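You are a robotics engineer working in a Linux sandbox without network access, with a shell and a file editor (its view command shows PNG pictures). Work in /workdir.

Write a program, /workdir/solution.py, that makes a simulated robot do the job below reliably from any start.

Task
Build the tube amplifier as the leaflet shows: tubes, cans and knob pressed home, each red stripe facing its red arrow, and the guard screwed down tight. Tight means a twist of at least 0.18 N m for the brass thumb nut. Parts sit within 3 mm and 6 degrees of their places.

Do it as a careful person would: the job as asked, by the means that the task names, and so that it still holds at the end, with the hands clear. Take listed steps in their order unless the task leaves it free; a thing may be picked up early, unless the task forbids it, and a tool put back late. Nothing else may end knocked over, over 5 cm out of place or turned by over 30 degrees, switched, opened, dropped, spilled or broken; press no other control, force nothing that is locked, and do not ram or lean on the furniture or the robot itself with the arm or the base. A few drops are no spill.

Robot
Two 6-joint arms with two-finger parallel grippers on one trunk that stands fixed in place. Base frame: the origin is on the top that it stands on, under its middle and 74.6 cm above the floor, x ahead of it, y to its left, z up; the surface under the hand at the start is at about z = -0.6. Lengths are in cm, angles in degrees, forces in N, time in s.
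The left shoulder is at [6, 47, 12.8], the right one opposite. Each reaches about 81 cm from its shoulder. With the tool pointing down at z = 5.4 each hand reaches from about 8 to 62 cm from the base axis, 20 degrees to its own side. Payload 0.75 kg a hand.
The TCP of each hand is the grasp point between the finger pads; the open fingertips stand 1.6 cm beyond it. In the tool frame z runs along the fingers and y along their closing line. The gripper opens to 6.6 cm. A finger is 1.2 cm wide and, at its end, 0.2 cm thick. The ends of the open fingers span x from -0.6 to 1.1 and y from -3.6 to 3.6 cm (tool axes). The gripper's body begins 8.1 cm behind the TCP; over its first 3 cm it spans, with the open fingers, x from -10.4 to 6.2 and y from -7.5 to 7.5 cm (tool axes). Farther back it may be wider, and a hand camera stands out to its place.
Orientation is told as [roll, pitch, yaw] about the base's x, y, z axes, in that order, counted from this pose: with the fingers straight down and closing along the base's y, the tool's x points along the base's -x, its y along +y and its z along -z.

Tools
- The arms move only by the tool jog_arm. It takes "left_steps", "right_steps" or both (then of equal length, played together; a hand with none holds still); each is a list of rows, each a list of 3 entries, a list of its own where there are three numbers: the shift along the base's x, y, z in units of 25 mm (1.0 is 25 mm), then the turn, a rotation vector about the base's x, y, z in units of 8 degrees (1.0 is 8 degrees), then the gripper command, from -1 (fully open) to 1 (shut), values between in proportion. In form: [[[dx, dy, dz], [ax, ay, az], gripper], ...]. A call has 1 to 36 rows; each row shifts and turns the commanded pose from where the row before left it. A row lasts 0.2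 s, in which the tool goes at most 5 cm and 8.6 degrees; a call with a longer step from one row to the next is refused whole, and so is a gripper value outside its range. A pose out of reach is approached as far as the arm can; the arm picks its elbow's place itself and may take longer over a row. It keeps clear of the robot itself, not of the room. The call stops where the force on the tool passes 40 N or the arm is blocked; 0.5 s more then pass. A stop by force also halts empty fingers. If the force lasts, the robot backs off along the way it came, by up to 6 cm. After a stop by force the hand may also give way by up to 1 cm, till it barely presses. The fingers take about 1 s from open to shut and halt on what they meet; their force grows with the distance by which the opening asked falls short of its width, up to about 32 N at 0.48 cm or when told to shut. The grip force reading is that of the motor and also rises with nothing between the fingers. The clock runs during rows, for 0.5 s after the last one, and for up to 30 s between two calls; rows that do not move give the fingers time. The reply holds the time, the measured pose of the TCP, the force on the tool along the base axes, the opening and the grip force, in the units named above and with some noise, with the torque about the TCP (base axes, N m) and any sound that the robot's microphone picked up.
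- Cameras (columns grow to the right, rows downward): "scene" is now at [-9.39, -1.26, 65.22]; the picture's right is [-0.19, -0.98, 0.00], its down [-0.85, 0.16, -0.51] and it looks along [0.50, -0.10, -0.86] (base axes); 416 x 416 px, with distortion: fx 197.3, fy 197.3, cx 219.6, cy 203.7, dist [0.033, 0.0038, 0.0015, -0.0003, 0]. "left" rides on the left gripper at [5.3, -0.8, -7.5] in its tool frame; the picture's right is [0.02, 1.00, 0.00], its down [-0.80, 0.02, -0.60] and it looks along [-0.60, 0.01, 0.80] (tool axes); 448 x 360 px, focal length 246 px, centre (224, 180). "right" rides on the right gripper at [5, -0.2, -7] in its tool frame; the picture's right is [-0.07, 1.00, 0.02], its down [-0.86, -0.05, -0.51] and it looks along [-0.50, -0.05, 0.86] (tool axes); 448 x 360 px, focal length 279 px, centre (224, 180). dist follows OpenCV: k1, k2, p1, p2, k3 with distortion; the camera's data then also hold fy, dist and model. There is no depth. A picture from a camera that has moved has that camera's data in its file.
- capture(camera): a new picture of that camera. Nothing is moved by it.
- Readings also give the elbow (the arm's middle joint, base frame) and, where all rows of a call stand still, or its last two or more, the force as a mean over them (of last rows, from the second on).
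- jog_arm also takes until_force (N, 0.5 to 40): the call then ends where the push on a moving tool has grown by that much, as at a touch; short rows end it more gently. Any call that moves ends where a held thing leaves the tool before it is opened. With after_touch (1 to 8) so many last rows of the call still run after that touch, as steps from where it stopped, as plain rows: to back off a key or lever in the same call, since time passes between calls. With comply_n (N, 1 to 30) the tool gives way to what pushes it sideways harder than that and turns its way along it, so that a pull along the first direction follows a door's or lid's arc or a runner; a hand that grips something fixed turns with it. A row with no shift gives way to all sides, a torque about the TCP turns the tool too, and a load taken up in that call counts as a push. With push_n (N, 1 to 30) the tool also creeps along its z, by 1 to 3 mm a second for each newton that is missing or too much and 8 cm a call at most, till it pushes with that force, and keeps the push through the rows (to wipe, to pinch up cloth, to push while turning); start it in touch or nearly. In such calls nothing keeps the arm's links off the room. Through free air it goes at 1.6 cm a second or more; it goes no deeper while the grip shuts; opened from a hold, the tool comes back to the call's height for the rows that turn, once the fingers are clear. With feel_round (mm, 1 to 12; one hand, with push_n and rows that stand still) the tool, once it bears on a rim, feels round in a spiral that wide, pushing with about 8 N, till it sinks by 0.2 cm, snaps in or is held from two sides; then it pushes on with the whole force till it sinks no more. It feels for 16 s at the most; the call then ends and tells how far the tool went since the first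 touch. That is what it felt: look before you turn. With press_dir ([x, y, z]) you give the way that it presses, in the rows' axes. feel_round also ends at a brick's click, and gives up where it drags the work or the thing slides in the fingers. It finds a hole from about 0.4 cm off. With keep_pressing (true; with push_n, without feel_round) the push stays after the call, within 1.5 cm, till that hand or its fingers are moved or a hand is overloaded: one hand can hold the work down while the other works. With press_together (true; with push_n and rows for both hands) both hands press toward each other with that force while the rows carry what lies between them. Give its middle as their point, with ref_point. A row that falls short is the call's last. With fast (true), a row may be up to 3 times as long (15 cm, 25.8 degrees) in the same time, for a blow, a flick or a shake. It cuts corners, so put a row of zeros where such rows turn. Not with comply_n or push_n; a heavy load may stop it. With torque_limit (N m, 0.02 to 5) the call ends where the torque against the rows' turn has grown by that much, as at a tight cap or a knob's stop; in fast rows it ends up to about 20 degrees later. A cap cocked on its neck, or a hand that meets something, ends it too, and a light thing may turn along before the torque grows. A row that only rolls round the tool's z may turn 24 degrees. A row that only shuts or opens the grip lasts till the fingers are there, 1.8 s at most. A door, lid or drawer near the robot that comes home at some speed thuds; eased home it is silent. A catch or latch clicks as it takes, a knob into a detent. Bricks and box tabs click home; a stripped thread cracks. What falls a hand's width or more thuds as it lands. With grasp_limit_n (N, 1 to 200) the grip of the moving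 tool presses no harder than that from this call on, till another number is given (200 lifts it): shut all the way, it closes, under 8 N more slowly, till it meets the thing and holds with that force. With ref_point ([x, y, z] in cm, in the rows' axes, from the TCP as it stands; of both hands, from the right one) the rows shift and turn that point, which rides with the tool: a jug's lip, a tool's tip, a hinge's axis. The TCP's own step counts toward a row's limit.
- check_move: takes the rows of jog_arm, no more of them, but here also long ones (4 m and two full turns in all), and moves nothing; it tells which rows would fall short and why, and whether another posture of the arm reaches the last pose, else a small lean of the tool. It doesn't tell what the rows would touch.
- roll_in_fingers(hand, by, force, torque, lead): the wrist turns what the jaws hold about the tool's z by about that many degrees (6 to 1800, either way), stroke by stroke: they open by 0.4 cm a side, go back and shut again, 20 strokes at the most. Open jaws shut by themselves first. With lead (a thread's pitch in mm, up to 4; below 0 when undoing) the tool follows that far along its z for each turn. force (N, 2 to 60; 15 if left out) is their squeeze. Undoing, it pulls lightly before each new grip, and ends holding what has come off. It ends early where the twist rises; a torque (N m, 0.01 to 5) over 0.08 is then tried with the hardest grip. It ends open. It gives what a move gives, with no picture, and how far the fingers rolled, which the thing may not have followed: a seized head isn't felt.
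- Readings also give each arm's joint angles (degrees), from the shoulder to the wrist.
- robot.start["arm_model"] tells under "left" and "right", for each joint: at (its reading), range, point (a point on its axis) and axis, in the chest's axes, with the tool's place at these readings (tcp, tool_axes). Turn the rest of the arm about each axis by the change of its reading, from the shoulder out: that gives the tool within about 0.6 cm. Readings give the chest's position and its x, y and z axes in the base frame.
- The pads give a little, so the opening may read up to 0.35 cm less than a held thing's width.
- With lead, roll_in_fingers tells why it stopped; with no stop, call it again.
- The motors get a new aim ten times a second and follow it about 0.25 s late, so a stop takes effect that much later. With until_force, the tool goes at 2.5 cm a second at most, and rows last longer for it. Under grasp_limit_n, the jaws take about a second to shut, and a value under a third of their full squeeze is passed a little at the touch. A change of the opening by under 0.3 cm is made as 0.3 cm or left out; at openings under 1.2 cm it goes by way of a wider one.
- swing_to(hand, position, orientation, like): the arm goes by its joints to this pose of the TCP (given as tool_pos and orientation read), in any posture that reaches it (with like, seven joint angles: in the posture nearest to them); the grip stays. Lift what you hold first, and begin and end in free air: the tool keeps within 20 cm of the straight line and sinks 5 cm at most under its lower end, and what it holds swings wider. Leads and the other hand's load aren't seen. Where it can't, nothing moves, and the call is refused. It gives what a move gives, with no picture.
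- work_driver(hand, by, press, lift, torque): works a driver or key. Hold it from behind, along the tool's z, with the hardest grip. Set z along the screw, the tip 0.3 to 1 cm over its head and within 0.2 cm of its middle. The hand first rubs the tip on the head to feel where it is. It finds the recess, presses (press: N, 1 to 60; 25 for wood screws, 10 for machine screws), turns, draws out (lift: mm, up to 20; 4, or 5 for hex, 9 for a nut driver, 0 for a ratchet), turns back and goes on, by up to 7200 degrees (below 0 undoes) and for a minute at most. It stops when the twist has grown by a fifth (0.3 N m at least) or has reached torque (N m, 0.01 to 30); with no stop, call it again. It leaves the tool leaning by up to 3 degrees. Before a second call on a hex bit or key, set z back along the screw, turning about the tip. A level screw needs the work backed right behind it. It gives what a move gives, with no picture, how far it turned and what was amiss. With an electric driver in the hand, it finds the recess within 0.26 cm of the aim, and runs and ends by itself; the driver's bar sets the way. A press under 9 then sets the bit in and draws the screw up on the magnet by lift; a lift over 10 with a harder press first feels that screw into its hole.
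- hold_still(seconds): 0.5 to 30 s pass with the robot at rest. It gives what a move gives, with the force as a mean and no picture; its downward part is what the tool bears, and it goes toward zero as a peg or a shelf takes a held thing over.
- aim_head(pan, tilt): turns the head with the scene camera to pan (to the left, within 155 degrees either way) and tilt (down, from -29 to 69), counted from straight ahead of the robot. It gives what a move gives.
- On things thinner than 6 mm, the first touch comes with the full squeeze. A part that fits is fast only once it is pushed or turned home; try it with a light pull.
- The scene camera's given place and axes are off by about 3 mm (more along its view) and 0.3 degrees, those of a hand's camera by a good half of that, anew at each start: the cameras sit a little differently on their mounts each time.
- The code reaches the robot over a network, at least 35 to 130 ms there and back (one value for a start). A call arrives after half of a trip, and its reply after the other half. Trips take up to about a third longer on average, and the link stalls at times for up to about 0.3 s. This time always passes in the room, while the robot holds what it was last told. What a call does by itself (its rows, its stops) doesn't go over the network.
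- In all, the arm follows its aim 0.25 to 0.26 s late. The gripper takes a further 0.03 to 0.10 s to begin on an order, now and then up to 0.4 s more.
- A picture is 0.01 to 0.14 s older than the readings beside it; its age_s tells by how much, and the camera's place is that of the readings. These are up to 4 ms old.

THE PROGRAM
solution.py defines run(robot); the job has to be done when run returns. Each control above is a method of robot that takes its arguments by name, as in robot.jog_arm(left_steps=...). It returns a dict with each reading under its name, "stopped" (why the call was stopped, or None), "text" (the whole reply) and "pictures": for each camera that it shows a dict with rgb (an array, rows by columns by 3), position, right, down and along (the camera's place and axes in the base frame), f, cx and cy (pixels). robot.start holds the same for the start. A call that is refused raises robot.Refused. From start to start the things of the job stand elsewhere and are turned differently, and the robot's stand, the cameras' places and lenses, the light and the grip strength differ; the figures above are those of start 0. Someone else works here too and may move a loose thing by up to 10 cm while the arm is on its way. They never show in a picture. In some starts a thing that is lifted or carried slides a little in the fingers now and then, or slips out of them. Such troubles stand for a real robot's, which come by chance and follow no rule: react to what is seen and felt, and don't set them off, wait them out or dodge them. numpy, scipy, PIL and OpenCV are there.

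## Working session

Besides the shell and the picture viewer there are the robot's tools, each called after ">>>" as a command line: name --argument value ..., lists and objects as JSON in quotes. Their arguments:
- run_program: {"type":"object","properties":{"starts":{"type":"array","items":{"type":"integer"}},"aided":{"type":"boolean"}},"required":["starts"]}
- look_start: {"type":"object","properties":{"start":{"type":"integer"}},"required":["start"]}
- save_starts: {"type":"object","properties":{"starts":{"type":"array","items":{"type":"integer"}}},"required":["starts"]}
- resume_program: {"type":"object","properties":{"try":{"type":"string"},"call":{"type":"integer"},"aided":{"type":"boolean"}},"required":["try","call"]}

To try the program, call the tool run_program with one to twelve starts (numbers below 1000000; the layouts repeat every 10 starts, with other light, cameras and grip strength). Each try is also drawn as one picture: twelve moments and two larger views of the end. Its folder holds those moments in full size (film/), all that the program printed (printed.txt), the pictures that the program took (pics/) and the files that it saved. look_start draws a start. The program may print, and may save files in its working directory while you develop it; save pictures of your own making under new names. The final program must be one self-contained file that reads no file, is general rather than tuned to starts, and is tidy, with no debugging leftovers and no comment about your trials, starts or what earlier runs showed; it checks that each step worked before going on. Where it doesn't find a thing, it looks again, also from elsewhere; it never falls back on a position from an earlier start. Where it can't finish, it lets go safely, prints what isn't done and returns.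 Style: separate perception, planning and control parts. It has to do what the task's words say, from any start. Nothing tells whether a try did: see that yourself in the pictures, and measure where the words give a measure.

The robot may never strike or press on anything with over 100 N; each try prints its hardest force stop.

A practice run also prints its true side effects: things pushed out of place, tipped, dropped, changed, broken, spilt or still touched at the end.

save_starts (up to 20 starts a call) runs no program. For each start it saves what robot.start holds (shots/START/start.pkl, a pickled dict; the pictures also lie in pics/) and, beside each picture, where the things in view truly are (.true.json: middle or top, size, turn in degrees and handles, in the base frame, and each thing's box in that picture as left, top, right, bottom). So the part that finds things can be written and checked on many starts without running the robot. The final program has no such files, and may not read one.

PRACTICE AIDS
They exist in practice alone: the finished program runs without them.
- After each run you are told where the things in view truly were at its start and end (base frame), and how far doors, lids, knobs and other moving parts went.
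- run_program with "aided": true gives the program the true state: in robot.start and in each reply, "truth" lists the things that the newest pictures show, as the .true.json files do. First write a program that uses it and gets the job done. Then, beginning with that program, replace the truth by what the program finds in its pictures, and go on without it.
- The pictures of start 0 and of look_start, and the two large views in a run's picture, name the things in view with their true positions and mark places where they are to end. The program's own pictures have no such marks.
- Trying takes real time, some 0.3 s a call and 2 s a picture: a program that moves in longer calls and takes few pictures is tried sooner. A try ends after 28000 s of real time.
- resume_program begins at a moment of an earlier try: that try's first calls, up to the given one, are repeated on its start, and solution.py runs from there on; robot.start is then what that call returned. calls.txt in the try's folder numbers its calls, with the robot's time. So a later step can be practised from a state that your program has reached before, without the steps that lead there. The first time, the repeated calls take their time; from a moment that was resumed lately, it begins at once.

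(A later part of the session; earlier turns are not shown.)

View /tmp/m.png

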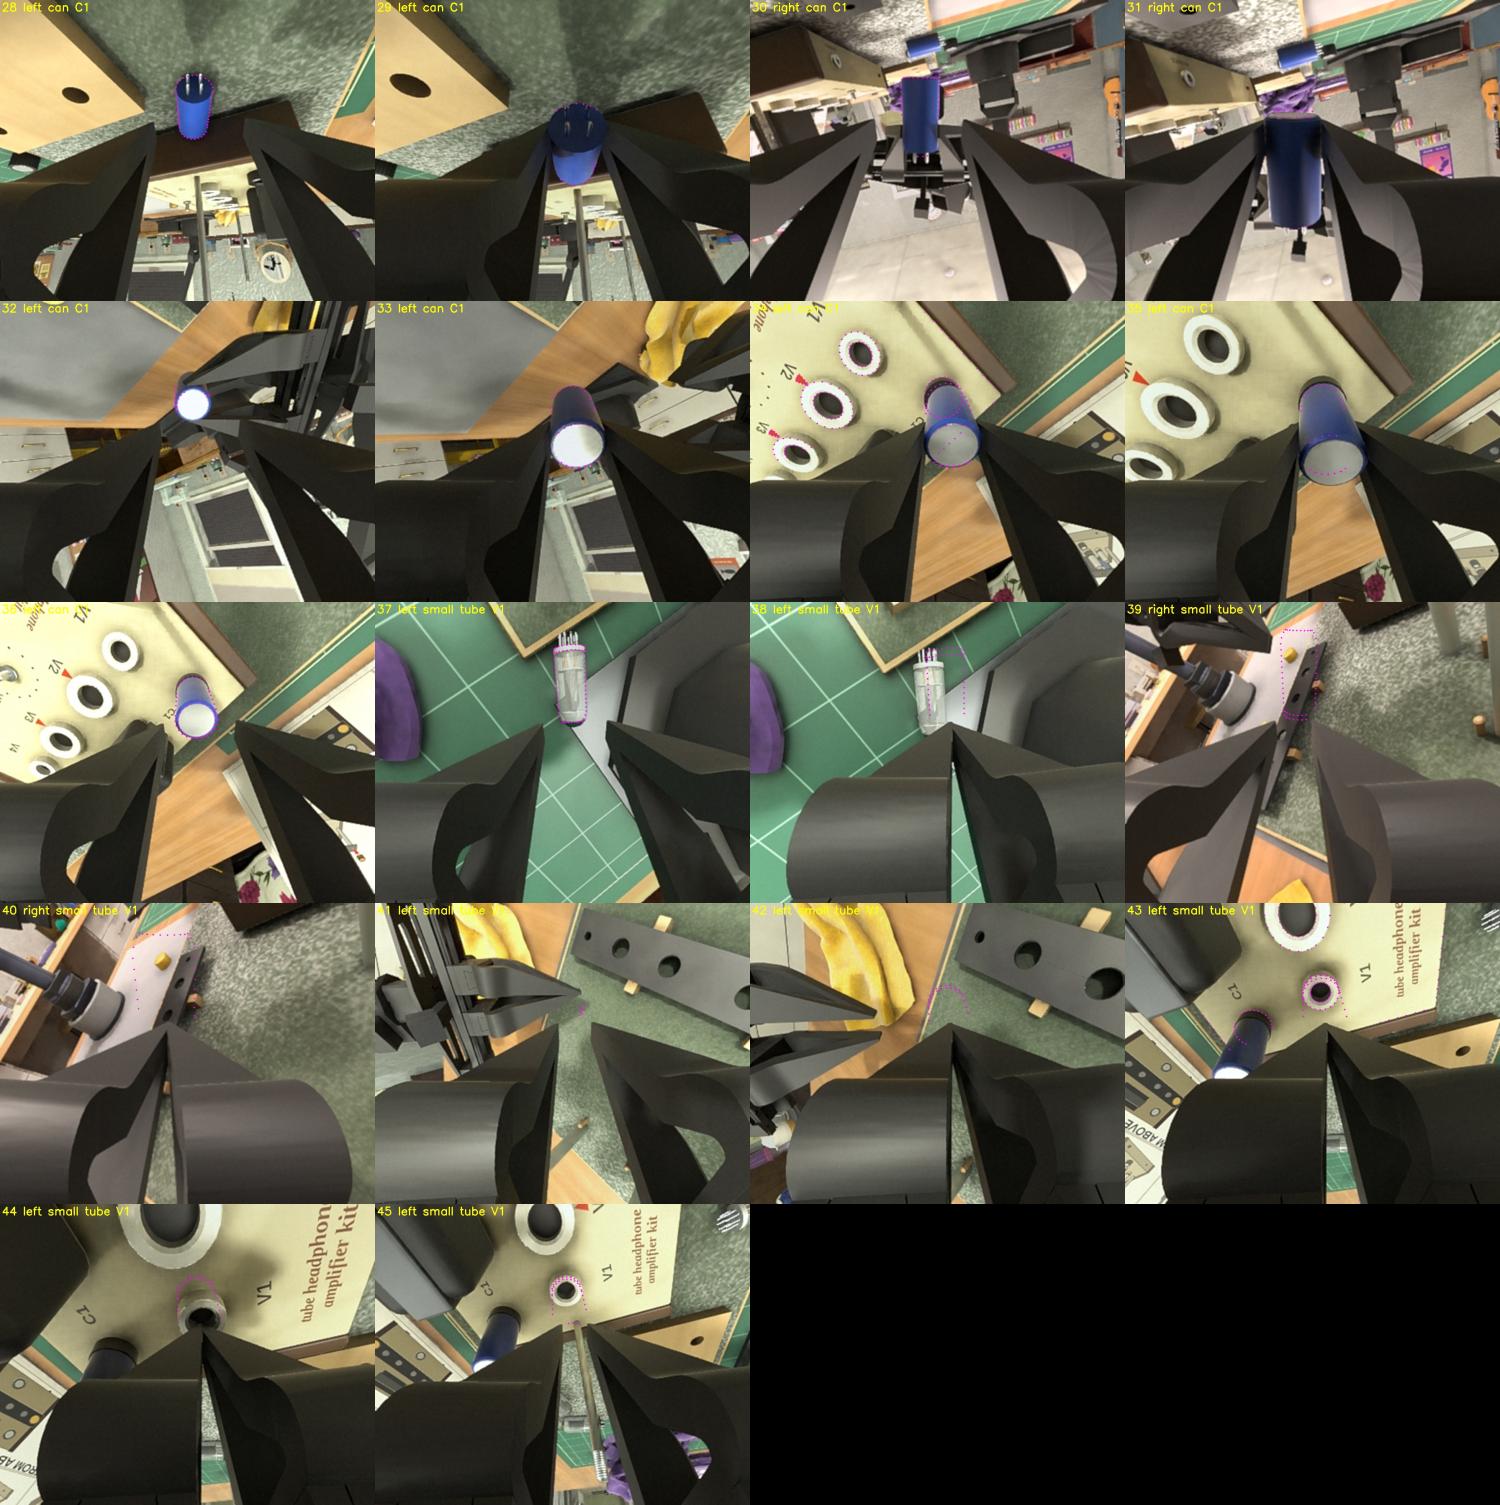

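```bash
cd /workdir && wc -l src/*.py dev/*.py && cat src/00_head.py src/10_geometry.py src/20_shapes.py src/22_robot.py
```

```text
    18 src/00_head.py
   188 src/10_geometry.py
   140 src/20_shapes.py
    48 src/22_robot.py
   258 src/24_kit.py
    23 src/25_seats.py
    59 src/26_world.py
   189 src/30_vision.py
   210 src/32_finding.py
    65 src/35_calibration.py
    78 src/50_routes.py
   191 src/52_grasps.py
   155 src/60_control.py
    34 src/62_rig.py
   129 src/70_lookout.py
    78 src/80_handling.py
    99 dev/ba.py
    52 dev/ba2.py
    47 dev/ba3.py
    89 dev/base.py
    41 dev/cal.py
     7 dev/dump.py
    16 dev/e1.py
    42 dev/e2.py
    34 dev/e3.py
    31 dev/e4.py
    25 dev/e5.py
    48 dev/e6.py
    32 dev/e7.py
    36 dev/e8.py
     8 dev/ed.py
    20 dev/fing.py
    22 dev/fr.py
    16 dev/fr2.py
    10 dev/g1.py
    18 dev/g10.py
    15 dev/g2.py
    12 dev/g3.py
    22 dev/g4.py
    15 dev/g5.py
     9 dev/g6.py
    11 dev/g7.py
    22 dev/g8.py
     8 dev/g9.py
     6 dev/h1.py
    25 dev/h2.py
    26 dev/h3.py
    16 dev/h4.py
    26 dev/h5.py
    18 dev/h6.py
     8 dev/h7.py
     6 dev/h8.py
    34 dev/h9.py
  1893 dev/lib.py
    17 dev/mont.py
    14 dev/ortho.py
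    12 dev/recal.py
     5 dev/sh.py
    44 dev/util.py
    69 dev/vw.py
  4889 total
"""Builds the tube amplifier: cans, large tubes, small tubes, knob, pillars, guard, thumb nuts.

Lengths are in cm, angles in degrees, forces in N. A pose is a 4 x 4 matrix.
"""
import itertools
from collections import namedtuple
from dataclasses import dataclass, field

import cv2
import numpy as np
from scipy.optimize import least_squares
from scipy.sparse.csgraph import dijkstra
from scipy.spatial.distance import cdist
from scipy.spatial.transform import Rotation


class Setback(Exception):
    """A step did not work out; the caller looks again and tries anew."""
# ======================================================================================
# Geometry and kinematics
# ======================================================================================

X, Y, Z = np.eye(3)
HANDS = ("left", "right")


def norm(v):
    return np.linalg.norm(v, axis=-1)


def unit(v):
    v = np.asarray(v, float)
    return v / np.maximum(norm(v), 1e-9)[..., None]


def dot(a, b):
    return (a * b).sum(-1)


def wrap(degrees):
    return (degrees + 180.0) % 360.0 - 180.0


def heading(v):
    return np.degrees(np.arctan2(v[..., 1], v[..., 0]))


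def angle_between(a, b):
    return np.degrees(np.arccos(np.clip(dot(unit(a), unit(b)), -1, 1)))


def shift(x=0.0, y=0.0, z=0.0):
    """Pure translations; the arguments broadcast."""
    offset = np.stack(np.broadcast_arrays(x, y, z), -1)
    out = np.tile(np.eye(4), offset.shape[:-1] + (1, 1))
    out[..., :3, 3] = offset
    return out


def shift_by(offset):
    return shift(*np.moveaxis(np.asarray(offset, float), -1, 0))


def turn(axis, degrees):
    """Pure rotations about the axis named "x", "y" or "z"."""
    angle = np.radians(np.asarray(degrees, float))
    i, j = {"x": (1, 2), "y": (2, 0), "z": (0, 1)}[axis]
    out = np.tile(np.eye(4), angle.shape + (1, 1))
    out[..., i, i] = out[..., j, j] = np.cos(angle)
    out[..., j, i] = np.sin(angle)
    out[..., i, j] = -np.sin(angle)
    return out


def twist(step):
    """The pose made of a shift (first three numbers) and a rotation vector (last three)."""
    step = np.asarray(step, float)
    out = shift_by(step[..., :3])
    out[..., :3, :3] = Rotation.from_rotvec(step[..., 3:], degrees=True).as_matrix()
    return out


def untwist(pose):
    spin = Rotation.from_matrix(pose[..., :3, :3]).as_rotvec(degrees=True)
    return np.concatenate([pose[..., :3, 3], spin], -1)


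def inverse(pose):
    out = np.array(pose)
    out[..., :3, :3] = np.swapaxes(pose[..., :3, :3], -1, -2)
    out[..., :3, 3:] = -out[..., :3, :3] @ pose[..., :3, 3:]
    return out


def sized(pose, scale):
    """A pose within a thing that is this many times its nominal size."""
    out = np.array(pose)
    out[..., :3, 3] *= scale
    return out


def apply(pose, points):
    """Points (n, 3) or one point, carried by one pose or by a stack of poses."""
    points = np.asarray(points, float)
    if points.ndim == 1:
        return pose[..., :3, :3] @ points + pose[..., :3, 3]
    return points @ np.swapaxes(pose[..., :3, :3], -1, -2) + pose[..., None, :3, 3]


def origin(pose):
    return pose[..., :3, 3]


def axis_of(pose):
    return pose[..., :3, 2]


def frame(point, z_axis, x_hint):
    """The pose at a point with this z axis and its x axis nearest to the hint."""
    z_axis = unit(z_axis)
    y_axis = unit(np.cross(z_axis, x_hint))
    out = shift_by(point)
    out[:3, :3] = np.column_stack([np.cross(y_axis, z_axis), y_axis, z_axis])
    return out


def grid(*ranges):
    """All combinations of the given values, as one flat array for each range."""
    return [values.ravel() for values in np.meshgrid(*ranges, indexing="ij")]


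class Kinematics:
    """One arm. Joint angles are true ones; the motors read them with an offset."""

    UPPER_ARM = (5.955, 30.0)
    FOREARM = 30.0
    HAND = 19.97
    LOW = np.array([-170.0, -98.0, 19.0, -170.0, 12.0, -171.0])
    HIGH = np.array([170.0, 67.0, 172.0, 170.0, 119.0, 171.0])
    # link, mass in kg, centre of mass in the link's frame
    MASSES = ((1, 0.79, (2, 0, 20.6)), (2, 0.32, (0, 0, 10.5)), (3, 0.41, (0, 0, -4.9)),
              (4, 0.115, (0, 0, 4.7)), (5, 0.6, (-1.0, 0, -9.0)))

    def __init__(self, hand, start):
        self.side = 1.0 if hand == "right" else -1.0
        self.shoulder = np.array(start["arm_model"][hand]["point"][1]) + [0, 0, 12.8]
        self.offset = np.zeros(6)
        self.foot = shift_by(self.shoulder)

    def links(self, q):
        """Poses of turret, upper arm, forearm, forearm's end, wrist and tool."""
        q = np.moveaxis(np.asarray(q, float), -1, 0)
        turret = self.foot @ turn("z", self.side * q[0])
        upper = turret @ turn("y", q[1])
        fore = upper @ shift(self.UPPER_ARM[0], 0, self.UPPER_ARM[1]) @ turn("y", q[2])
        end = fore @ shift(z=self.FOREARM) @ turn("z", self.side * q[3])
        wrist = end @ turn("y", q[4])
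        tool = wrist @ shift(z=self.HAND) @ turn("z", self.side * q[5])
        return turret, upper, fore, end, wrist, tool

    def tool(self, q):
        return self.links(q)[5]

    def joints(self, tool):
        """Joint angles for tool poses; NaN where the wrist is out of reach."""
        tool = inverse(self.foot) @ tool
        reach = origin(tool) - self.HAND * axis_of(tool)
        swing, radius = heading(reach), norm(reach[..., :2])
        upper, kink = np.hypot(*self.UPPER_ARM), np.arctan2(*self.UPPER_ARM)
        cosine = (dot(reach, reach) - upper ** 2 - self.FOREARM ** 2) / (2 * upper * self.FOREARM)
        bend = np.arccos(np.where(np.abs(cosine) <= 1, cosine, np.nan))
        lean = np.arctan2(radius, reach[..., 2]) - np.arctan2(
            self.FOREARM * np.sin(bend), upper + self.FOREARM * np.cos(bend))
        rest = turn("y", -np.degrees(lean + bend)) @ turn("z", -swing) @ tool
        return np.stack([
            self.side * swing, np.degrees(lean - kink), np.degrees(bend + kink),
            self.side * heading(rest[..., :3, 2]),
            np.degrees(np.arccos(np.clip(rest[..., 2, 2], -1, 1))),
            self.side * np.degrees(np.arctan2(rest[..., 2, 1], -rest[..., 2, 0]))], -1)

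    def slack(self, q):
        """Degrees left to the nearest joint limit; negative where out of reach."""
        motors = q - self.offset
        return np.nan_to_num(np.minimum(motors - self.LOW, self.HIGH - motors).min(-1), nan=-99.0)

    def jacobian(self, q, point=None):
        """Shift of a point on the tool (cm) and turn of the tool (rad) for a radian of each joint."""
        links = self.links(q)
        point = origin(links[5]) if point is None else point
        axes = np.array([link[:3, 1] if j in (1, 2, 4) else self.side * link[:3, 2]
                         for j, link in enumerate(links)])
        levers = point - np.array([origin(link) for link in links])
        return np.vstack([np.cross(axes, levers).T, axes.T])

    def weight_torques(self, q):
        """What the arm's own weight puts on each joint, in N m."""
        links = self.links(q)
        torques = np.zeros(np.shape(q))
        for carrier, mass, centre in self.MASSES:
            place = apply(links[carrier], centre)
            for j in range(1, carrier + 1):
                axis = links[j][..., :3, 1] if j in (1, 2, 4) else self.side * axis_of(links[j])
                lever = place - origin(links[j])
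                torques[..., j] += 0.0981 * mass * (lever[..., 0] * axis[..., 1]
                                                    - lever[..., 1] * axis[..., 0])
        return torques
# ======================================================================================
# Models: edges and solids
# ======================================================================================

# Edge samples of a shape. Across an edge, along `outward`, the picture grows in `colour`, which
# weighs red, green, blue and chroma; a colour of zeros stands for any change.
Edges = namedtuple("Edges", "points tangents outward colour")

ANY_COLOUR = np.zeros(4)
BRIGHT = np.array([0.33, 0.33, 0.33, 0.0])


class Finish:
    """A kind of surface: the colour by which it stands out, and its shades from dim to bright."""

    def __init__(self, contrast, tolerance, *shades):
        self.contrast = np.array(contrast, float)
        colours = np.column_stack(grid(*[np.arange(2, 256, 4, dtype=np.float32)] * 3))
        misses = []
        for dim, bright in zip(np.array(shades), np.array(shades[1:])):
            share = np.clip((colours - dim) @ (bright - dim) / np.sum((bright - dim) ** 2), 0, 1)
            misses.append(norm(colours - dim - share[:, None] * (bright - dim)))
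        spread = tolerance * (0.5 + colours.mean(1) / 200)
        self.chances = (1 / (1 + (np.min(misses, 0) / spread) ** 4)).astype(np.float32).reshape(64, 64, 64)

    def chance(self, rgb):
        """How well colours agree with this finish, from 0 to 1."""
        return self.chances[tuple(np.moveaxis(np.clip(rgb[..., :3], 0, 255).astype(int) // 4, -1, 0))]


def join(edges):
    return Edges(*map(np.concatenate, zip(*edges)))


def choose(edges, keep):
    return Edges(*(values[keep] for values in edges))


def line_edge(start, end, outward, colour, count):
    start, end = np.asarray(start, float), np.asarray(end, float)
    points = start + (np.arange(count)[:, None] + 0.5) / count * (end - start)
    return Edges(points, *(np.tile(v, (count, 1)).astype(float)
                           for v in (unit(end - start), outward, colour)))


def circle_edge(centre, radius, colour, count):
    outward = turn("z", np.arange(count) * 360.0 / count)[:, :3, 0]
    return Edges(centre + radius * outward, np.cross(Z, outward), outward,
                 np.tile(colour, (count, 1)))


def facing(edges, eye):
    """Cosine between each edge's outward direction and the way to the eye."""
    return dot(unit(eye - edges.points), edges.outward)


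def hole_edges(centre, radius, depth, colour, count, eye):
    """The outline of what shows through an upright hole whose top rim is at `centre`."""
    rims = [np.asarray(centre, float), np.asarray(centre, float) - depth * Z]
    edges = []
    for rim, other in (rims, rims[::-1]):
        edge = circle_edge(rim, radius, colour, count)
        rays = eye - edge.points
        crossing = edge.points + rays * ((other[2] - rim[2]) / rays[:, 2:])
        edges.append(choose(edge, norm(crossing - other) < radius))
    return join(edges)


@dataclass
class Solid:
    """A box, or a cylinder about its z axis, given by its middle and its half sizes."""
    pose: np.ndarray
    half: np.ndarray
    round: bool = False

    def moved(self, pose):
        return Solid(pose @ self.pose, self.half, self.round)

    def scaled(self, scale):
        return Solid(sized(self.pose, scale), self.half * scale, self.round)

    def grown(self, margin):
        return Solid(self.pose, self.half + margin, self.round)

    def distance(self, points):
        local = np.abs((points - origin(self.pose)) @ self.pose[:3, :3])
        x, y, z = np.moveaxis(local, -1, 0)
        beyond = ([np.hypot(x, y) - self.half[0]] if self.round
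                  else [x - self.half[0], y - self.half[1]]) + [z - self.half[2]]
        outside = np.sqrt(sum(np.maximum(d, 0) ** 2 for d in beyond))
        return outside + np.minimum(np.maximum.reduce(beyond), 0)

    def hides(self, points, eye):
        """Which of the points cannot be seen from the eye."""
        starts = (points - origin(self.pose)) @ self.pose[:3, :3]
        rays = (eye - points) @ self.pose[:3, :3]
        rays[np.abs(rays) < 1e-9] = 1e-9
        near, far = np.sort([(-self.half - starts) / rays, (self.half - starts) / rays], axis=0)
        if self.round:
            square = dot(rays[:, :2], rays[:, :2])
            middle = -dot(starts[:, :2], rays[:, :2]) / square
            spread = middle ** 2 - (dot(starts[:, :2], starts[:, :2]) - self.half[0] ** 2) / square
            chord = np.sign(spread) * np.sqrt(np.abs(spread))
            near[:, 0], far[:, 0] = middle - chord, middle + chord
        return np.minimum(far.min(1), 1) > np.maximum(near.max(1), 0)


def box(low, high):
    low, high = np.asarray(low, float), np.asarray(high, float)
    return Solid(shift_by((low + high) / 2), (high - low) / 2)


def post(x, y, radius, bottom, top):
    return Solid(shift(x, y, (bottom + top) / 2), np.array([radius, radius, (top - bottom) / 2]), True)


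def carry(pose, balls):
    """Balls carried by one pose or by a stack of poses."""
    centres = apply(pose, balls[:, :3])
    return np.concatenate([centres, np.broadcast_to(balls[:, 3:], centres.shape[:-1] + (1,))], -1)


def clearance(balls, solids, enough=3.0):
    """For each set of balls, the least gap to the solids; gaps beyond `enough` count as that."""
    gaps = np.full(balls.shape[:-1], enough).ravel()
    centres, radii = balls.reshape(-1, 4)[:, :3], balls.reshape(-1, 4)[:, 3]
    columns, reach = np.ascontiguousarray(centres.T), radii + enough
    for solid in solids:
        near = np.arange(len(radii))
        for k in (2, 1, 0):
            extent = np.abs(solid.pose[k, :3]) @ solid.half
            near = near[np.abs(columns[k, near] - solid.pose[k, 3]) < extent + reach[near]]
        gaps[near] = np.minimum(gaps[near], solid.distance(centres[near]) - radii[near])
    return gaps.reshape(balls.shape[:-1]).min(-1)


def beam(start, end, radius):
    along = np.asarray(end, float) - start
    return Solid(frame((np.asarray(start) + end) / 2, along, [0.31, 0.57, 0.76]),
                 np.array([radius, radius, norm(along) / 2 + radius]), True)
# ======================================================================================
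# Models: the robot
# ======================================================================================

FULL_OPENING = 6.6
PARKED = np.array([0.0, -25.0, 95.0, 0.0, 100.0, 0.0])
# cross-sections of a finger in the tool frame: z, least and greatest x, thickness
FINGER = np.array([[1.6, -0.2, 1.0, 0.25], [0.0, -0.8, 1.4, 0.8], [-2.0, -1.6, 2.0, 1.65],
                   [-4.6, -2.7, 2.8, 2.6], [-7.5, -2.0, 2.0, 2.6]])
FINGER_MIDDLE = 0.3
# balls (x, y, z, radius) that cover a link with some room to spare
PALM_BALLS = np.array([[x, y, -9.1, 2.4] for x in (-1.1, 1.1) for y in (-6.3, -3.8, -1.3, 1.3, 3.8, 6.3)]
                      + [[5.0, -0.4, -8.2, 2.0], [-4.5, 0, -11.5, 2.6], [-8.2, -1.1, -11.2, 3.2],
                         [-8.2, 1.1, -11.2, 3.2], [0, 0, -13.0, 4.6], [0, 0, -17.0, 4.6], [0, 0, -20.0, 4.6]])
PALM = box([-10.4, -7.5, -14], [6.5, 7.5, -7])
FOREARM_BALLS = np.array([[0, 0, z, 4.6] for z in np.arange(0.0, 27.0, 4.3)])


def finger_corners(opening, side):
    return np.array([[x, side * (opening / 2 + y), z]
                     for z, low, high, thickness in FINGER[:4] for x in (low, high) for y in (0, thickness)])


def finger_balls(opening):
    balls = []
    for z in (1.42, 1.0, 0.45, -0.25, -1.2, -2.4, -4.2, -6.2):
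        low, high, thickness = (np.interp(-z, -FINGER[:, 0], FINGER[:, k]) for k in (1, 2, 3))
        radius = thickness / 2
        balls += [[x, side * (opening / 2 + radius), z, radius * 1.1] for side in (-1, 1)
                  for x in np.linspace(low + radius * 0.8, high - radius * 0.8, 3)]
    return np.array(balls)


def hand_balls(opening):
    return np.concatenate([finger_balls(opening), PALM_BALLS])


def arm_solids(kinematics, q):
    """A roomy hull of an arm, for the other one to keep clear of."""
    _, upper, fore, _, wrist, tool = kinematics.links(q)
    hand = [box([-4, -7.5, -7], [4, 7.5, 3]), PALM.grown(1.0)]
    return [beam(origin(upper), origin(fore), 7), beam(origin(fore), origin(wrist), 5.5),
            beam(origin(wrist), apply(tool, -12 * Z), 5.5)] + [solid.moved(tool) for solid in hand]


# the head's post and the turrets of the arms
STAND = [post(-2, 0, 7, -2, 5), post(-3, 0, 7, 5, 80)] + [
    solid for y in (-47, 47) for solid in (post(6, y, 9.0, -2, 2.2), post(6, y, 7.5, 0, 17))]
```

```bash
cd /workdir && cat src/24_kit.py src/25_seats.py src/26_world.py
```

```text
# ======================================================================================
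# Models: the kit at its nominal size
# ======================================================================================

def patch(xs, ys, z, rgb):
    """Rows of x, y, z and the colour expected there."""
    return np.array([[x, y, z, *rgb] for x in xs for y in ys], float)


def outline(half_x, half_y, centre, colour, spacing):
    """The edges of a level rectangle."""
    return join([line_edge(centre + out * a - along * (b - 0.3), centre + out * a + along * (b - 0.3), out, colour,
                           max(int(2 * b / spacing), 6))
                 for out, along, a, b in ((X, Y, half_x, half_y), (-X, Y, half_x, half_y),
                                          (Y, X, half_y, half_x), (-Y, X, half_y, half_x))])


FELT_RGB = (85, 100, 70)
GLASS = Finish([0.18, 0.18, 0.18, -0.7], 16, (90, 95, 87), (190, 194, 187))
PORCELAIN = Finish([0.45, 0.45, 0.45, -1.0], 14, (135, 133, 130), (255, 255, 255))
STEEL = Finish(BRIGHT, 13, (100, 100, 100), (255, 255, 255))
CHROME = Finish(ANY_COLOUR, 40, (30, 30, 30), (255, 255, 255))
BAKELITE = Finish([-0.3, -0.3, -0.3, -0.6], 11, (8, 8, 8), (78, 75, 71))
GREY_PAINT = Finish([0, 0, 0, -1.4], 7, (45, 45, 44), (115, 114, 114))
BLUE_PAINT = Finish([-0.45, -0.3, 0.7, 0], 22, (30, 45, 85), (56, 88, 165), (130, 150, 205))
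RED_PAINT = Finish([0.7, -0.6, -0.2, 0], 22, (75, 22, 20), (180, 35, 30), (220, 95, 85))
BRASS = Finish([0.55, 0.2, -0.7, 0], 16, (50, 38, 12), (120, 85, 25), (190, 140, 50))
GLOSSY_BRASS = Finish([0.6, 0.4, -0.15, 0], 24, (135, 105, 35), (195, 165, 60), (190, 190, 110), (195, 195, 185),
                      (255, 255, 250))


class Chassis:
    """The origin is the middle of the top plate; x runs from V1 to V4, y from knob to transformer."""

    HEIGHT = 5.2
    ROW = -0.5
    SOCKET_TOP = 0.93
    ROD_X, ROD_TOP, ROD_RADIUS = 10.8, 11.85, 0.3
    LARGE_X, SMALL_X = 2.8, 7.2
    CAN_X, CAN_Y = 8.5, 5.2
    KNOB_Y, KNOB_SEAT, SHAFT_TOP = -6.0, 0.4, 1.4
    GREY_SPOTS = patch(np.linspace(-3, 3, 7), [4.5, 5.2, 6.0], 6.3, ())
    PATCHES = np.concatenate([
        patch(np.linspace(-10.5, 10.5, 8), [-7.5, -4.5], 0, (215, 205, 170)),
        patch([-10.6, -6.0, 6.0, 10.6], [2.2, 7.6], 0, (215, 205, 170)),
        patch([-2.7, -0.9, 0.9, 2.7], [3.5, 5.2, 6.9], 5.5, (70, 70, 70)),
        patch([-CAN_X, CAN_X], [CAN_Y], 0.7, (70, 70, 70)),
        patch([-12.5, 12.5], np.linspace(-7.5, 7.5, 5), 0, (85, 60, 45)),
        patch(np.linspace(-10, 10, 6), [-12, 12], -2.5, FELT_RGB)])

    def edges(self, eye):
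        edges = []
        for side in (-1, 1):
            edges.append(line_edge([side * 11.47, -8, -0.1], [side * 11.47, 8, -0.1], side * X, -BRIGHT, 24))
            rim = line_edge([-11, side * 8.49, -0.12], [11, side * 8.49, -0.12], side * Y, -BRIGHT, 32)
            edges.append(choose(rim, facing(rim, eye) < -0.02))
            for x, outer, inner in ((self.LARGE_X, 1.69, 0.99), (self.SMALL_X, 1.19, 0.69)):
                edges.append(circle_edge([side * x, self.ROW, self.SOCKET_TOP], outer, [0, 0, -1, 0], 20))
                edges.append(hole_edges([side * x, self.ROW, 0.86], inner, 0.09, BRIGHT, 20, eye))
            for height, sense in ((0.9, -1), (0.0, 1)):
                ring = circle_edge([side * self.CAN_X, self.CAN_Y, height], 1.33, BRIGHT, 28)
                edges.append(choose(ring, sense * facing(ring, eye) > 0))
            x, green = side * self.LARGE_X, [0, 1, 0, 0]
            edges += [line_edge([x + lean * 0.06, -2.36, 0], [x + lean * 0.28, -2.96, 0], [lean, 0.4, 0], green, 3)
                      for lean in (-1, 1)]
            edges.append(line_edge([x - 0.2, -3.1, 0], [x + 0.2, -3.1, 0], -Y, green, 3))
        return join(edges)

    def body(self):
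        return box([-12.9, -8.7, -self.HEIGHT], [12.9, 8.7, 0])

    def transformer(self):
        return [box([-3.7, 2.7, 0], [3.7, 7.7, 5.9]), box([-4.1, 4.0, 0], [4.1, 6.4, 6.4])]

    def rods(self):
        return [post(side * self.ROD_X, self.ROW, self.ROD_RADIUS, 0, self.ROD_TOP) for side in (-1, 1)]

    def screens(self):
        return self.transformer() + self.rods()

    def solids(self):
        sockets = [post(side * x, y, radius, 0, self.SOCKET_TOP) for side in (-1, 1) for x, y, radius in (
            (self.LARGE_X, self.ROW, 1.7), (self.SMALL_X, self.ROW, 1.2), (self.CAN_X, self.CAN_Y, 1.35))]
        shaft = post(0, self.KNOB_Y, 0.3, 0, self.SHAFT_TOP)
        return [self.body(), shaft] + sockets + self.transformer() + self.rods()


class Board:
    """The origin is the middle of the felt; x runs from the rack to the guard's sleepers."""

    THICKNESS = 1.0
    RACK = np.array([-28.0, -6.5, 1.6])
    # x and y from the rack's middle, radius
    HOLES = ((-7, 4.5, 1.0), (0, 4.5, 1.0), (7, 4.5, 0.75), (-7, -4.5, 0.7), (0, -4.5, 0.7), (7, -4.5, 0.75))
    PATCHES = np.concatenate([
        patch(RACK[0] + np.linspace(-9.5, 9.5, 6), RACK[1] + np.array([-6.5, -2, 2, 6.5]), 1.6, (225, 195, 130)),
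        patch(RACK[0] + np.linspace(-9.5, 9.5, 6), [4, 12], 0, FELT_RGB),
        patch([-15.5], [-14, -10, -6, -2], 0, FELT_RGB),
        patch([20, 26, 32, 39], [-5, 5, 14.5], 0, FELT_RGB),
        patch([-10, -4, 2, 8], [-14.5], 0, FELT_RGB)])

    def edges(self, eye):
        rack = outline(10.52, 7.52, self.RACK, -BRIGHT, 0.7)
        holes = [circle_edge(self.RACK + [x, y, 0], radius, BRIGHT, 16) for x, y, radius in self.HOLES]
        return join([choose(rack, facing(rack, eye) < 0), outline(40.6, 16.1, np.zeros(3), BRIGHT, 1.5), *holes])

    def screens(self):
        return [box(self.RACK - [10.2, 7.2, 1.6], self.RACK + [10.2, 7.2, -0.3])]

    def levels(self):
        """Table, felt, rack and sleepers: what things may lie on."""
        return [box([-150, -150, -20], [150, 150, -self.THICKNESS]), box([-41, -16.5, -1], [41, 16.5, 0]),
                box(self.RACK - [10.5, 7.5, 1.6], self.RACK + [10.5, 7.5, 0]),
                *(box([x - 0.5, -14.1, 0], [x + 0.5, -8.1, 1.4]) for x in (21.0, 31.0))]

    def leaflet(self):
        return box([-80, 0, -2], [80, 30, 31]).moved(shift(y=19) @ turn("x", -20))

    def solids(self):
        return self.levels() + [post(x, 9, 0.3, 0, 2) for x in (22.0, 29.5)] + [self.leaflet()]


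class Spindle:
    """A part that is round about its z axis, with the origin in the face on which it is seated.

    `profile` lists height, radius, and the finish of the surface from the entry before up to
    there (None for a mirror). `plainness` is how well a clear picture of it scores. `rests` weighs
    lying, standing and standing on its head. `wires` is the height at which copper shows through glass.
    """

    def __init__(self, name, profile, plainness, rests, pins=None, wires=None, bore=None, keyed=False):
        self.name, self.profile, self.keyed = name, profile, keyed
        self.plainness, self.rests = plainness, rests
        self.pins, self.wires, self.bore = pins, wires, bore
        self.length = max(z for z, _, _ in profile)
        self.radius = max(r for _, r, _ in profile)
        self.bottom = -pins.length if pins else 0.0
        self.squat = self.length < 2 * self.radius

    def bands(self):
        return [(z0, r0, z1, r1, finish) for (z0, r0, _), (z1, r1, finish) in zip(self.profile, self.profile[1:])]

    def radius_at(self, height):
        return max(r0 for z0, r0, z1, _, _ in self.bands() if z0 <= height <= z1)

    def symmetries(self):
        rolls = turn("z", np.arange(0, 360, 15))
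        reversible = self.bore and self.bore.depth == self.length
        return np.concatenate([rolls, shift(z=self.length) @ turn("x", 180) @ rolls]) if reversible else rolls

    def balls(self):
        return np.array([[0, 0, z, 1.15 * self.radius] for z in np.linspace(
            self.bottom + 0.6 * self.radius, self.length - 0.6 * self.radius, int(self.length / self.radius))])

    def edges(self, eye):
        edges, faces = [], []
        bearing, distance = heading(eye), max(norm(eye[:2]), 1e-6)
        around = turn("z", bearing + np.arange(7.5, 360, 15))[:, :3, 0]
        for z0, r0, z1, r1, finish in self.bands():
            radial, axial = unit([z1 - z0, r0 - r1])
            faces.append((radial * around + axial * Z, finish))
            cosine = (radial * r0 + axial * (z0 - eye[2])) / max(radial * distance, 1e-6)
            if finish and abs(cosine) < 1 and z1 - z0 > 0.25:
                for out in turn("z", bearing + np.degrees(np.arccos(cosine)) * np.array([-1, 1]))[:, :3, 0]:
                    count = int(np.ceil((z1 - z0) * distance / norm(eye) / 0.3))
                    edges.append(line_edge(r0 * out + z0 * Z, r1 * out + z1 * Z, out, -finish.contrast, count))
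        for (z, r, _), (below, lower), (above, upper) in zip(self.profile[1:], faces, faces[1:]):
            points = r * around + z * Z
            first, second = (dot(unit(eye - points), normals) > 0.1 for normals in (below, above))
            rims = [(first & ~second, below + above, lower and lower.contrast),
                    (second & ~first, below + above, upper and upper.contrast)]
            if lower is not upper:
                change = (upper.contrast if upper else 0) - (lower.contrast if lower else 0)
                rims.append((first & second, np.cross(np.cross(Z, around), below + above), change))
            edges += [choose(Edges(points, np.cross(Z, around), outward, np.tile(-colour, (len(points), 1))), shown)
                      for shown, outward, colour in rims if colour is not None]
        return join(edges)

    def skin(self, eye):
        """For each band that shows, its finish, points that face the eye, and how much it counts."""
        around = turn("z", heading(eye) + np.arange(0, 360, 30))[:, :3, 0]
        patches = []
        for z0, r0, z1, r1, finish in self.bands():
            width = np.hypot(z1 - z0, r1 - r0)
            shares = (np.arange(np.ceil(width / 0.9))[:, None, None] + 0.5) / np.ceil(width / 0.9)
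            points = (r0 + shares * (r1 - r0)) * around + (z0 + shares * (z1 - z0)) * Z
            shown = dot(unit(eye - points), (z1 - z0) * around + (r0 - r1) * Z) > 0.4 * width
            if finish and shown.any():
                patches.append((finish, points[shown], np.sqrt(shown.mean() * width * (r0 + r1))))
        return patches

    def screens(self):
        return [post(0, 0, min(r0, r1) - 0.22, z0 + 0.2, z1 - 0.2) for z0, r0, z1, r1, _ in self.bands() if z1 - z0 > 1]

    def solids(self):
        pins = [post(0, 0, self.pins.radius, self.bottom, 0)] if self.pins else []
        return [post(0, 0, self.radius, 0, self.length)] + pins

    def attitudes(self):
        """For each way of resting on level ground, its weight and its poses about the origin."""
        lying = turn("z", np.arange(0, 360, 15)) @ shift(-self.length / 2, 0, self.radius) @ turn("y", 90)
        ways = lying, turn("y", [0]), shift(z=self.length) @ turn("y", [180])
        return [(chance, poses) for chance, poses in zip(self.rests, ways) if chance]


class Guard:
    """The bar over the tubes. The origin is the middle of its lower face; x runs along it."""

    name, plainness, pins, wires, keyed, squat = "guard", 0.7, None, None, False, False
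    HALF_LENGTH, HALF_WIDTH, THICKNESS = 12.2, 2.0, 0.5
    HOLES = [(side * x, radius) for side in (-1, 1)
             for x, radius in ((Chassis.LARGE_X, 0.78), (Chassis.SMALL_X, 0.78), (Chassis.ROD_X, 0.37))]

    def symmetries(self):
        turns = turn("z", [0, 180])
        return np.concatenate([turns, shift(z=self.THICKNESS) @ turn("x", 180) @ turns])

    def balls(self):
        return patch(np.linspace(-11.4, 11.4, 16), [-1.2, 1.2], self.THICKNESS / 2, [1.0])

    def edges(self, eye):
        top, bottom = (outline(self.HALF_LENGTH, self.HALF_WIDTH, z * Z, ANY_COLOUR, 0.5) for z in (self.THICKNESS, 0))
        holes = [circle_edge([x, 0, self.THICKNESS], radius, ANY_COLOUR, 12) for x, radius in self.HOLES]
        return join([choose(top, facing(top, eye) < 0.05), choose(bottom, facing(bottom, eye) >= 0.05), *holes])

    def skin(self, eye):
        xs = [x for x, _ in self.HOLES]
        return [(GREY_PAINT, patch(xs, [-1.4, 1.4], self.THICKNESS, ()), 1.0),
                (BAKELITE, patch([x for x, radius in self.HOLES if radius > 0.5], [0], self.THICKNESS, ()), 0.8)]

    def screens(self):
        return []

    def solids(self):
        return [box([-self.HALF_LENGTH, -self.HALF_WIDTH, 0], [self.HALF_LENGTH, self.HALF_WIDTH, self.THICKNESS])]

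    def attitudes(self):
        return [(1.0, shift(z=1.0) @ turn("z", np.arange(0, 360, 5)) @ shift(Chassis.LARGE_X))]


Pins = namedtuple("Pins", "length radius")
Bore = namedtuple("Bore", "depth radius")

CHASSIS, BOARD, GUARD = Chassis(), Board(), Guard()
CAN = Spindle("can", [(0, 0, None), (0, 1.25, BLUE_PAINT), (4.8, 1.25, BLUE_PAINT), (4.9, 1.1, BLUE_PAINT),
                      (4.9, 0, STEEL)], 0.55, (1, 0.9, 0.6), pins=Pins(0.8, 0.65))
LARGE_TUBE = Spindle("large tube", [(0, 0, None), (0, 1.55, None), (2.0, 1.55, BAKELITE), (2.0, 1.47, GLASS),
                                    (6.9, 1.47, GLASS), (7.5, 1.08, GLASS), (7.9, 0, None)],
                     0.3, (1, 0.8, 0), pins=Pins(0.8, 0.9), wires=2.6, keyed=True)
SMALL_TUBE = Spindle("small tube", [(0, 0, None), (0, 1.07, None), (0.3, 1.05, PORCELAIN), (4.4, 1.03, GLASS),
                                    (4.95, 0.78, GLASS), (5.45, 0, None)],
                     0.42, (1, 0.7, 0), pins=Pins(0.8, 0.62), wires=0.85)
KNOB = Spindle("knob", [(0, 0, None), (0, 1.5, BAKELITE), (1.65, 1.5, BAKELITE), (1.8, 1.38, None), (1.8, 1.05, None),
                        (1.8, 0, STEEL)], 0.65, (0.6, 1, 0.6), bore=Bore(1.2, 0.35))
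PILLAR = Spindle("pillar", [(0, 0, None), (0, 0.4, BAKELITE), (0, 0.72, STEEL), (10.4, 0.72, CHROME), (10.4, 0.4, STEEL),
                            (10.4, 0, BAKELITE)], 0.6, (0.7, 1, 0), bore=Bore(10.4, 0.38))
NUT = Spindle("thumb nut", [(0, 0, None), (0, 0.35, BAKELITE), (0, 1.3, GLOSSY_BRASS), (1.6, 1.3, BRASS),
                            (1.6, 0, GLOSSY_BRASS)], 0.6, (0.7, 1, 0.8), bore=Bore(1.2, 0.35))
# pose: where the part ends, in the chassis's frame; entry: how far above that it first meets the
# chassis; fastening: "press", "rest" or "screw"
Seat = namedtuple("Seat", "name kind pose entry fastening")


def seat_pair(names, kind, x, y, z, entry, fastening):
    return [Seat(f"{kind.name} {name}", kind, shift(side * x, y, z) @ turn("z", -90), entry, fastening)
            for name, side in zip(names, (-1, 1))]


def leaflet_seats(c=CHASSIS):
    """The seats in the leaflet's order. A large tube's x axis, its stripe, points at the arrow."""
    ends, guard_top = ("by V1", "by V4"), PILLAR.length + GUARD.THICKNESS
    return [*seat_pair(("C1", "C2"), CAN, c.CAN_X, c.CAN_Y, c.SOCKET_TOP, CAN.pins.length, "press"),
            *seat_pair(("V2", "V3"), LARGE_TUBE, c.LARGE_X, c.ROW, c.SOCKET_TOP, LARGE_TUBE.pins.length, "press"),
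            *seat_pair(("V1", "V4"), SMALL_TUBE, c.SMALL_X, c.ROW, c.SOCKET_TOP, SMALL_TUBE.pins.length, "press"),
            Seat("knob", KNOB, shift(0, c.KNOB_Y, c.KNOB_SEAT), c.SHAFT_TOP - c.KNOB_SEAT, "press"),
            *seat_pair(ends, PILLAR, c.ROD_X, c.ROW, 0, c.ROD_TOP, "rest"),
            Seat("guard", GUARD, shift(0, c.ROW, PILLAR.length), c.ROD_TOP - PILLAR.length, "rest"),
            *seat_pair(ends, NUT, c.ROD_X, c.ROW, guard_top, c.ROD_TOP - guard_top, "screw")]


SEATS = leaflet_seats()
# ======================================================================================
# Models: what is known of the work
# ======================================================================================

@dataclass(eq=False)
class Part:
    kind: object
    pose: np.ndarray
    seated: bool = False
    oriented: bool = False      # its x axis is known to point at its stripe

    @property
    def yields(self):
        """Whether a finger may brush it without harm."""
        return not self.seated and (self.kind.squat or self.kind is GUARD or abs(self.pose[2, 2]) < 0.6)


@dataclass
class World:
    scale: float
    chassis: np.ndarray
    board: np.ndarray
    parts: list = field(default_factory=list)

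    def placed(self, solids, pose):
        return [solid.scaled(self.scale).moved(pose) for solid in solids]

    def shape_of(self, part):
        return self.placed(part.kind.solids(), part.pose)

    def balls_of(self, part):
        return self.scale * part.kind.balls()

    def seat_pose(self, seat):
        return self.chassis @ sized(seat.pose, self.scale)

    def fixtures(self):
        return self.placed(BOARD.solids(), self.board) + self.placed(CHASSIS.solids(), self.chassis)

    def obstacles(self, *ignored):
        return (STAND + self.fixtures()
                + [solid for part in self.parts if part not in ignored for solid in self.shape_of(part)])

    def screens(self, *ignored):
        """What may hide a part from a camera."""
        return (self.placed([CHASSIS.body(), *CHASSIS.screens()], self.chassis)
                + self.placed(BOARD.screens(), self.board)
                + [solid for part in self.parts if part not in ignored for solid in self.shape_of(part)])

    def rack_holes(self):
        return apply(self.board, self.scale * (BOARD.RACK + np.array(BOARD.HOLES) * [1, 1, 0]))

    def ground(self, points):
        """The height of the table, board or rack under each point."""
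        heights = np.full(points.shape[:-1], -np.inf)
        for level in self.placed(BOARD.levels()[:3], self.board):
            inside = (np.abs((points - origin(level.pose)) @ level.pose[:3, :2]) < level.half[:2]).all(-1)
            heights = np.where(inside, origin(level.pose)[2] + level.half[2], heights)
        return heights
```

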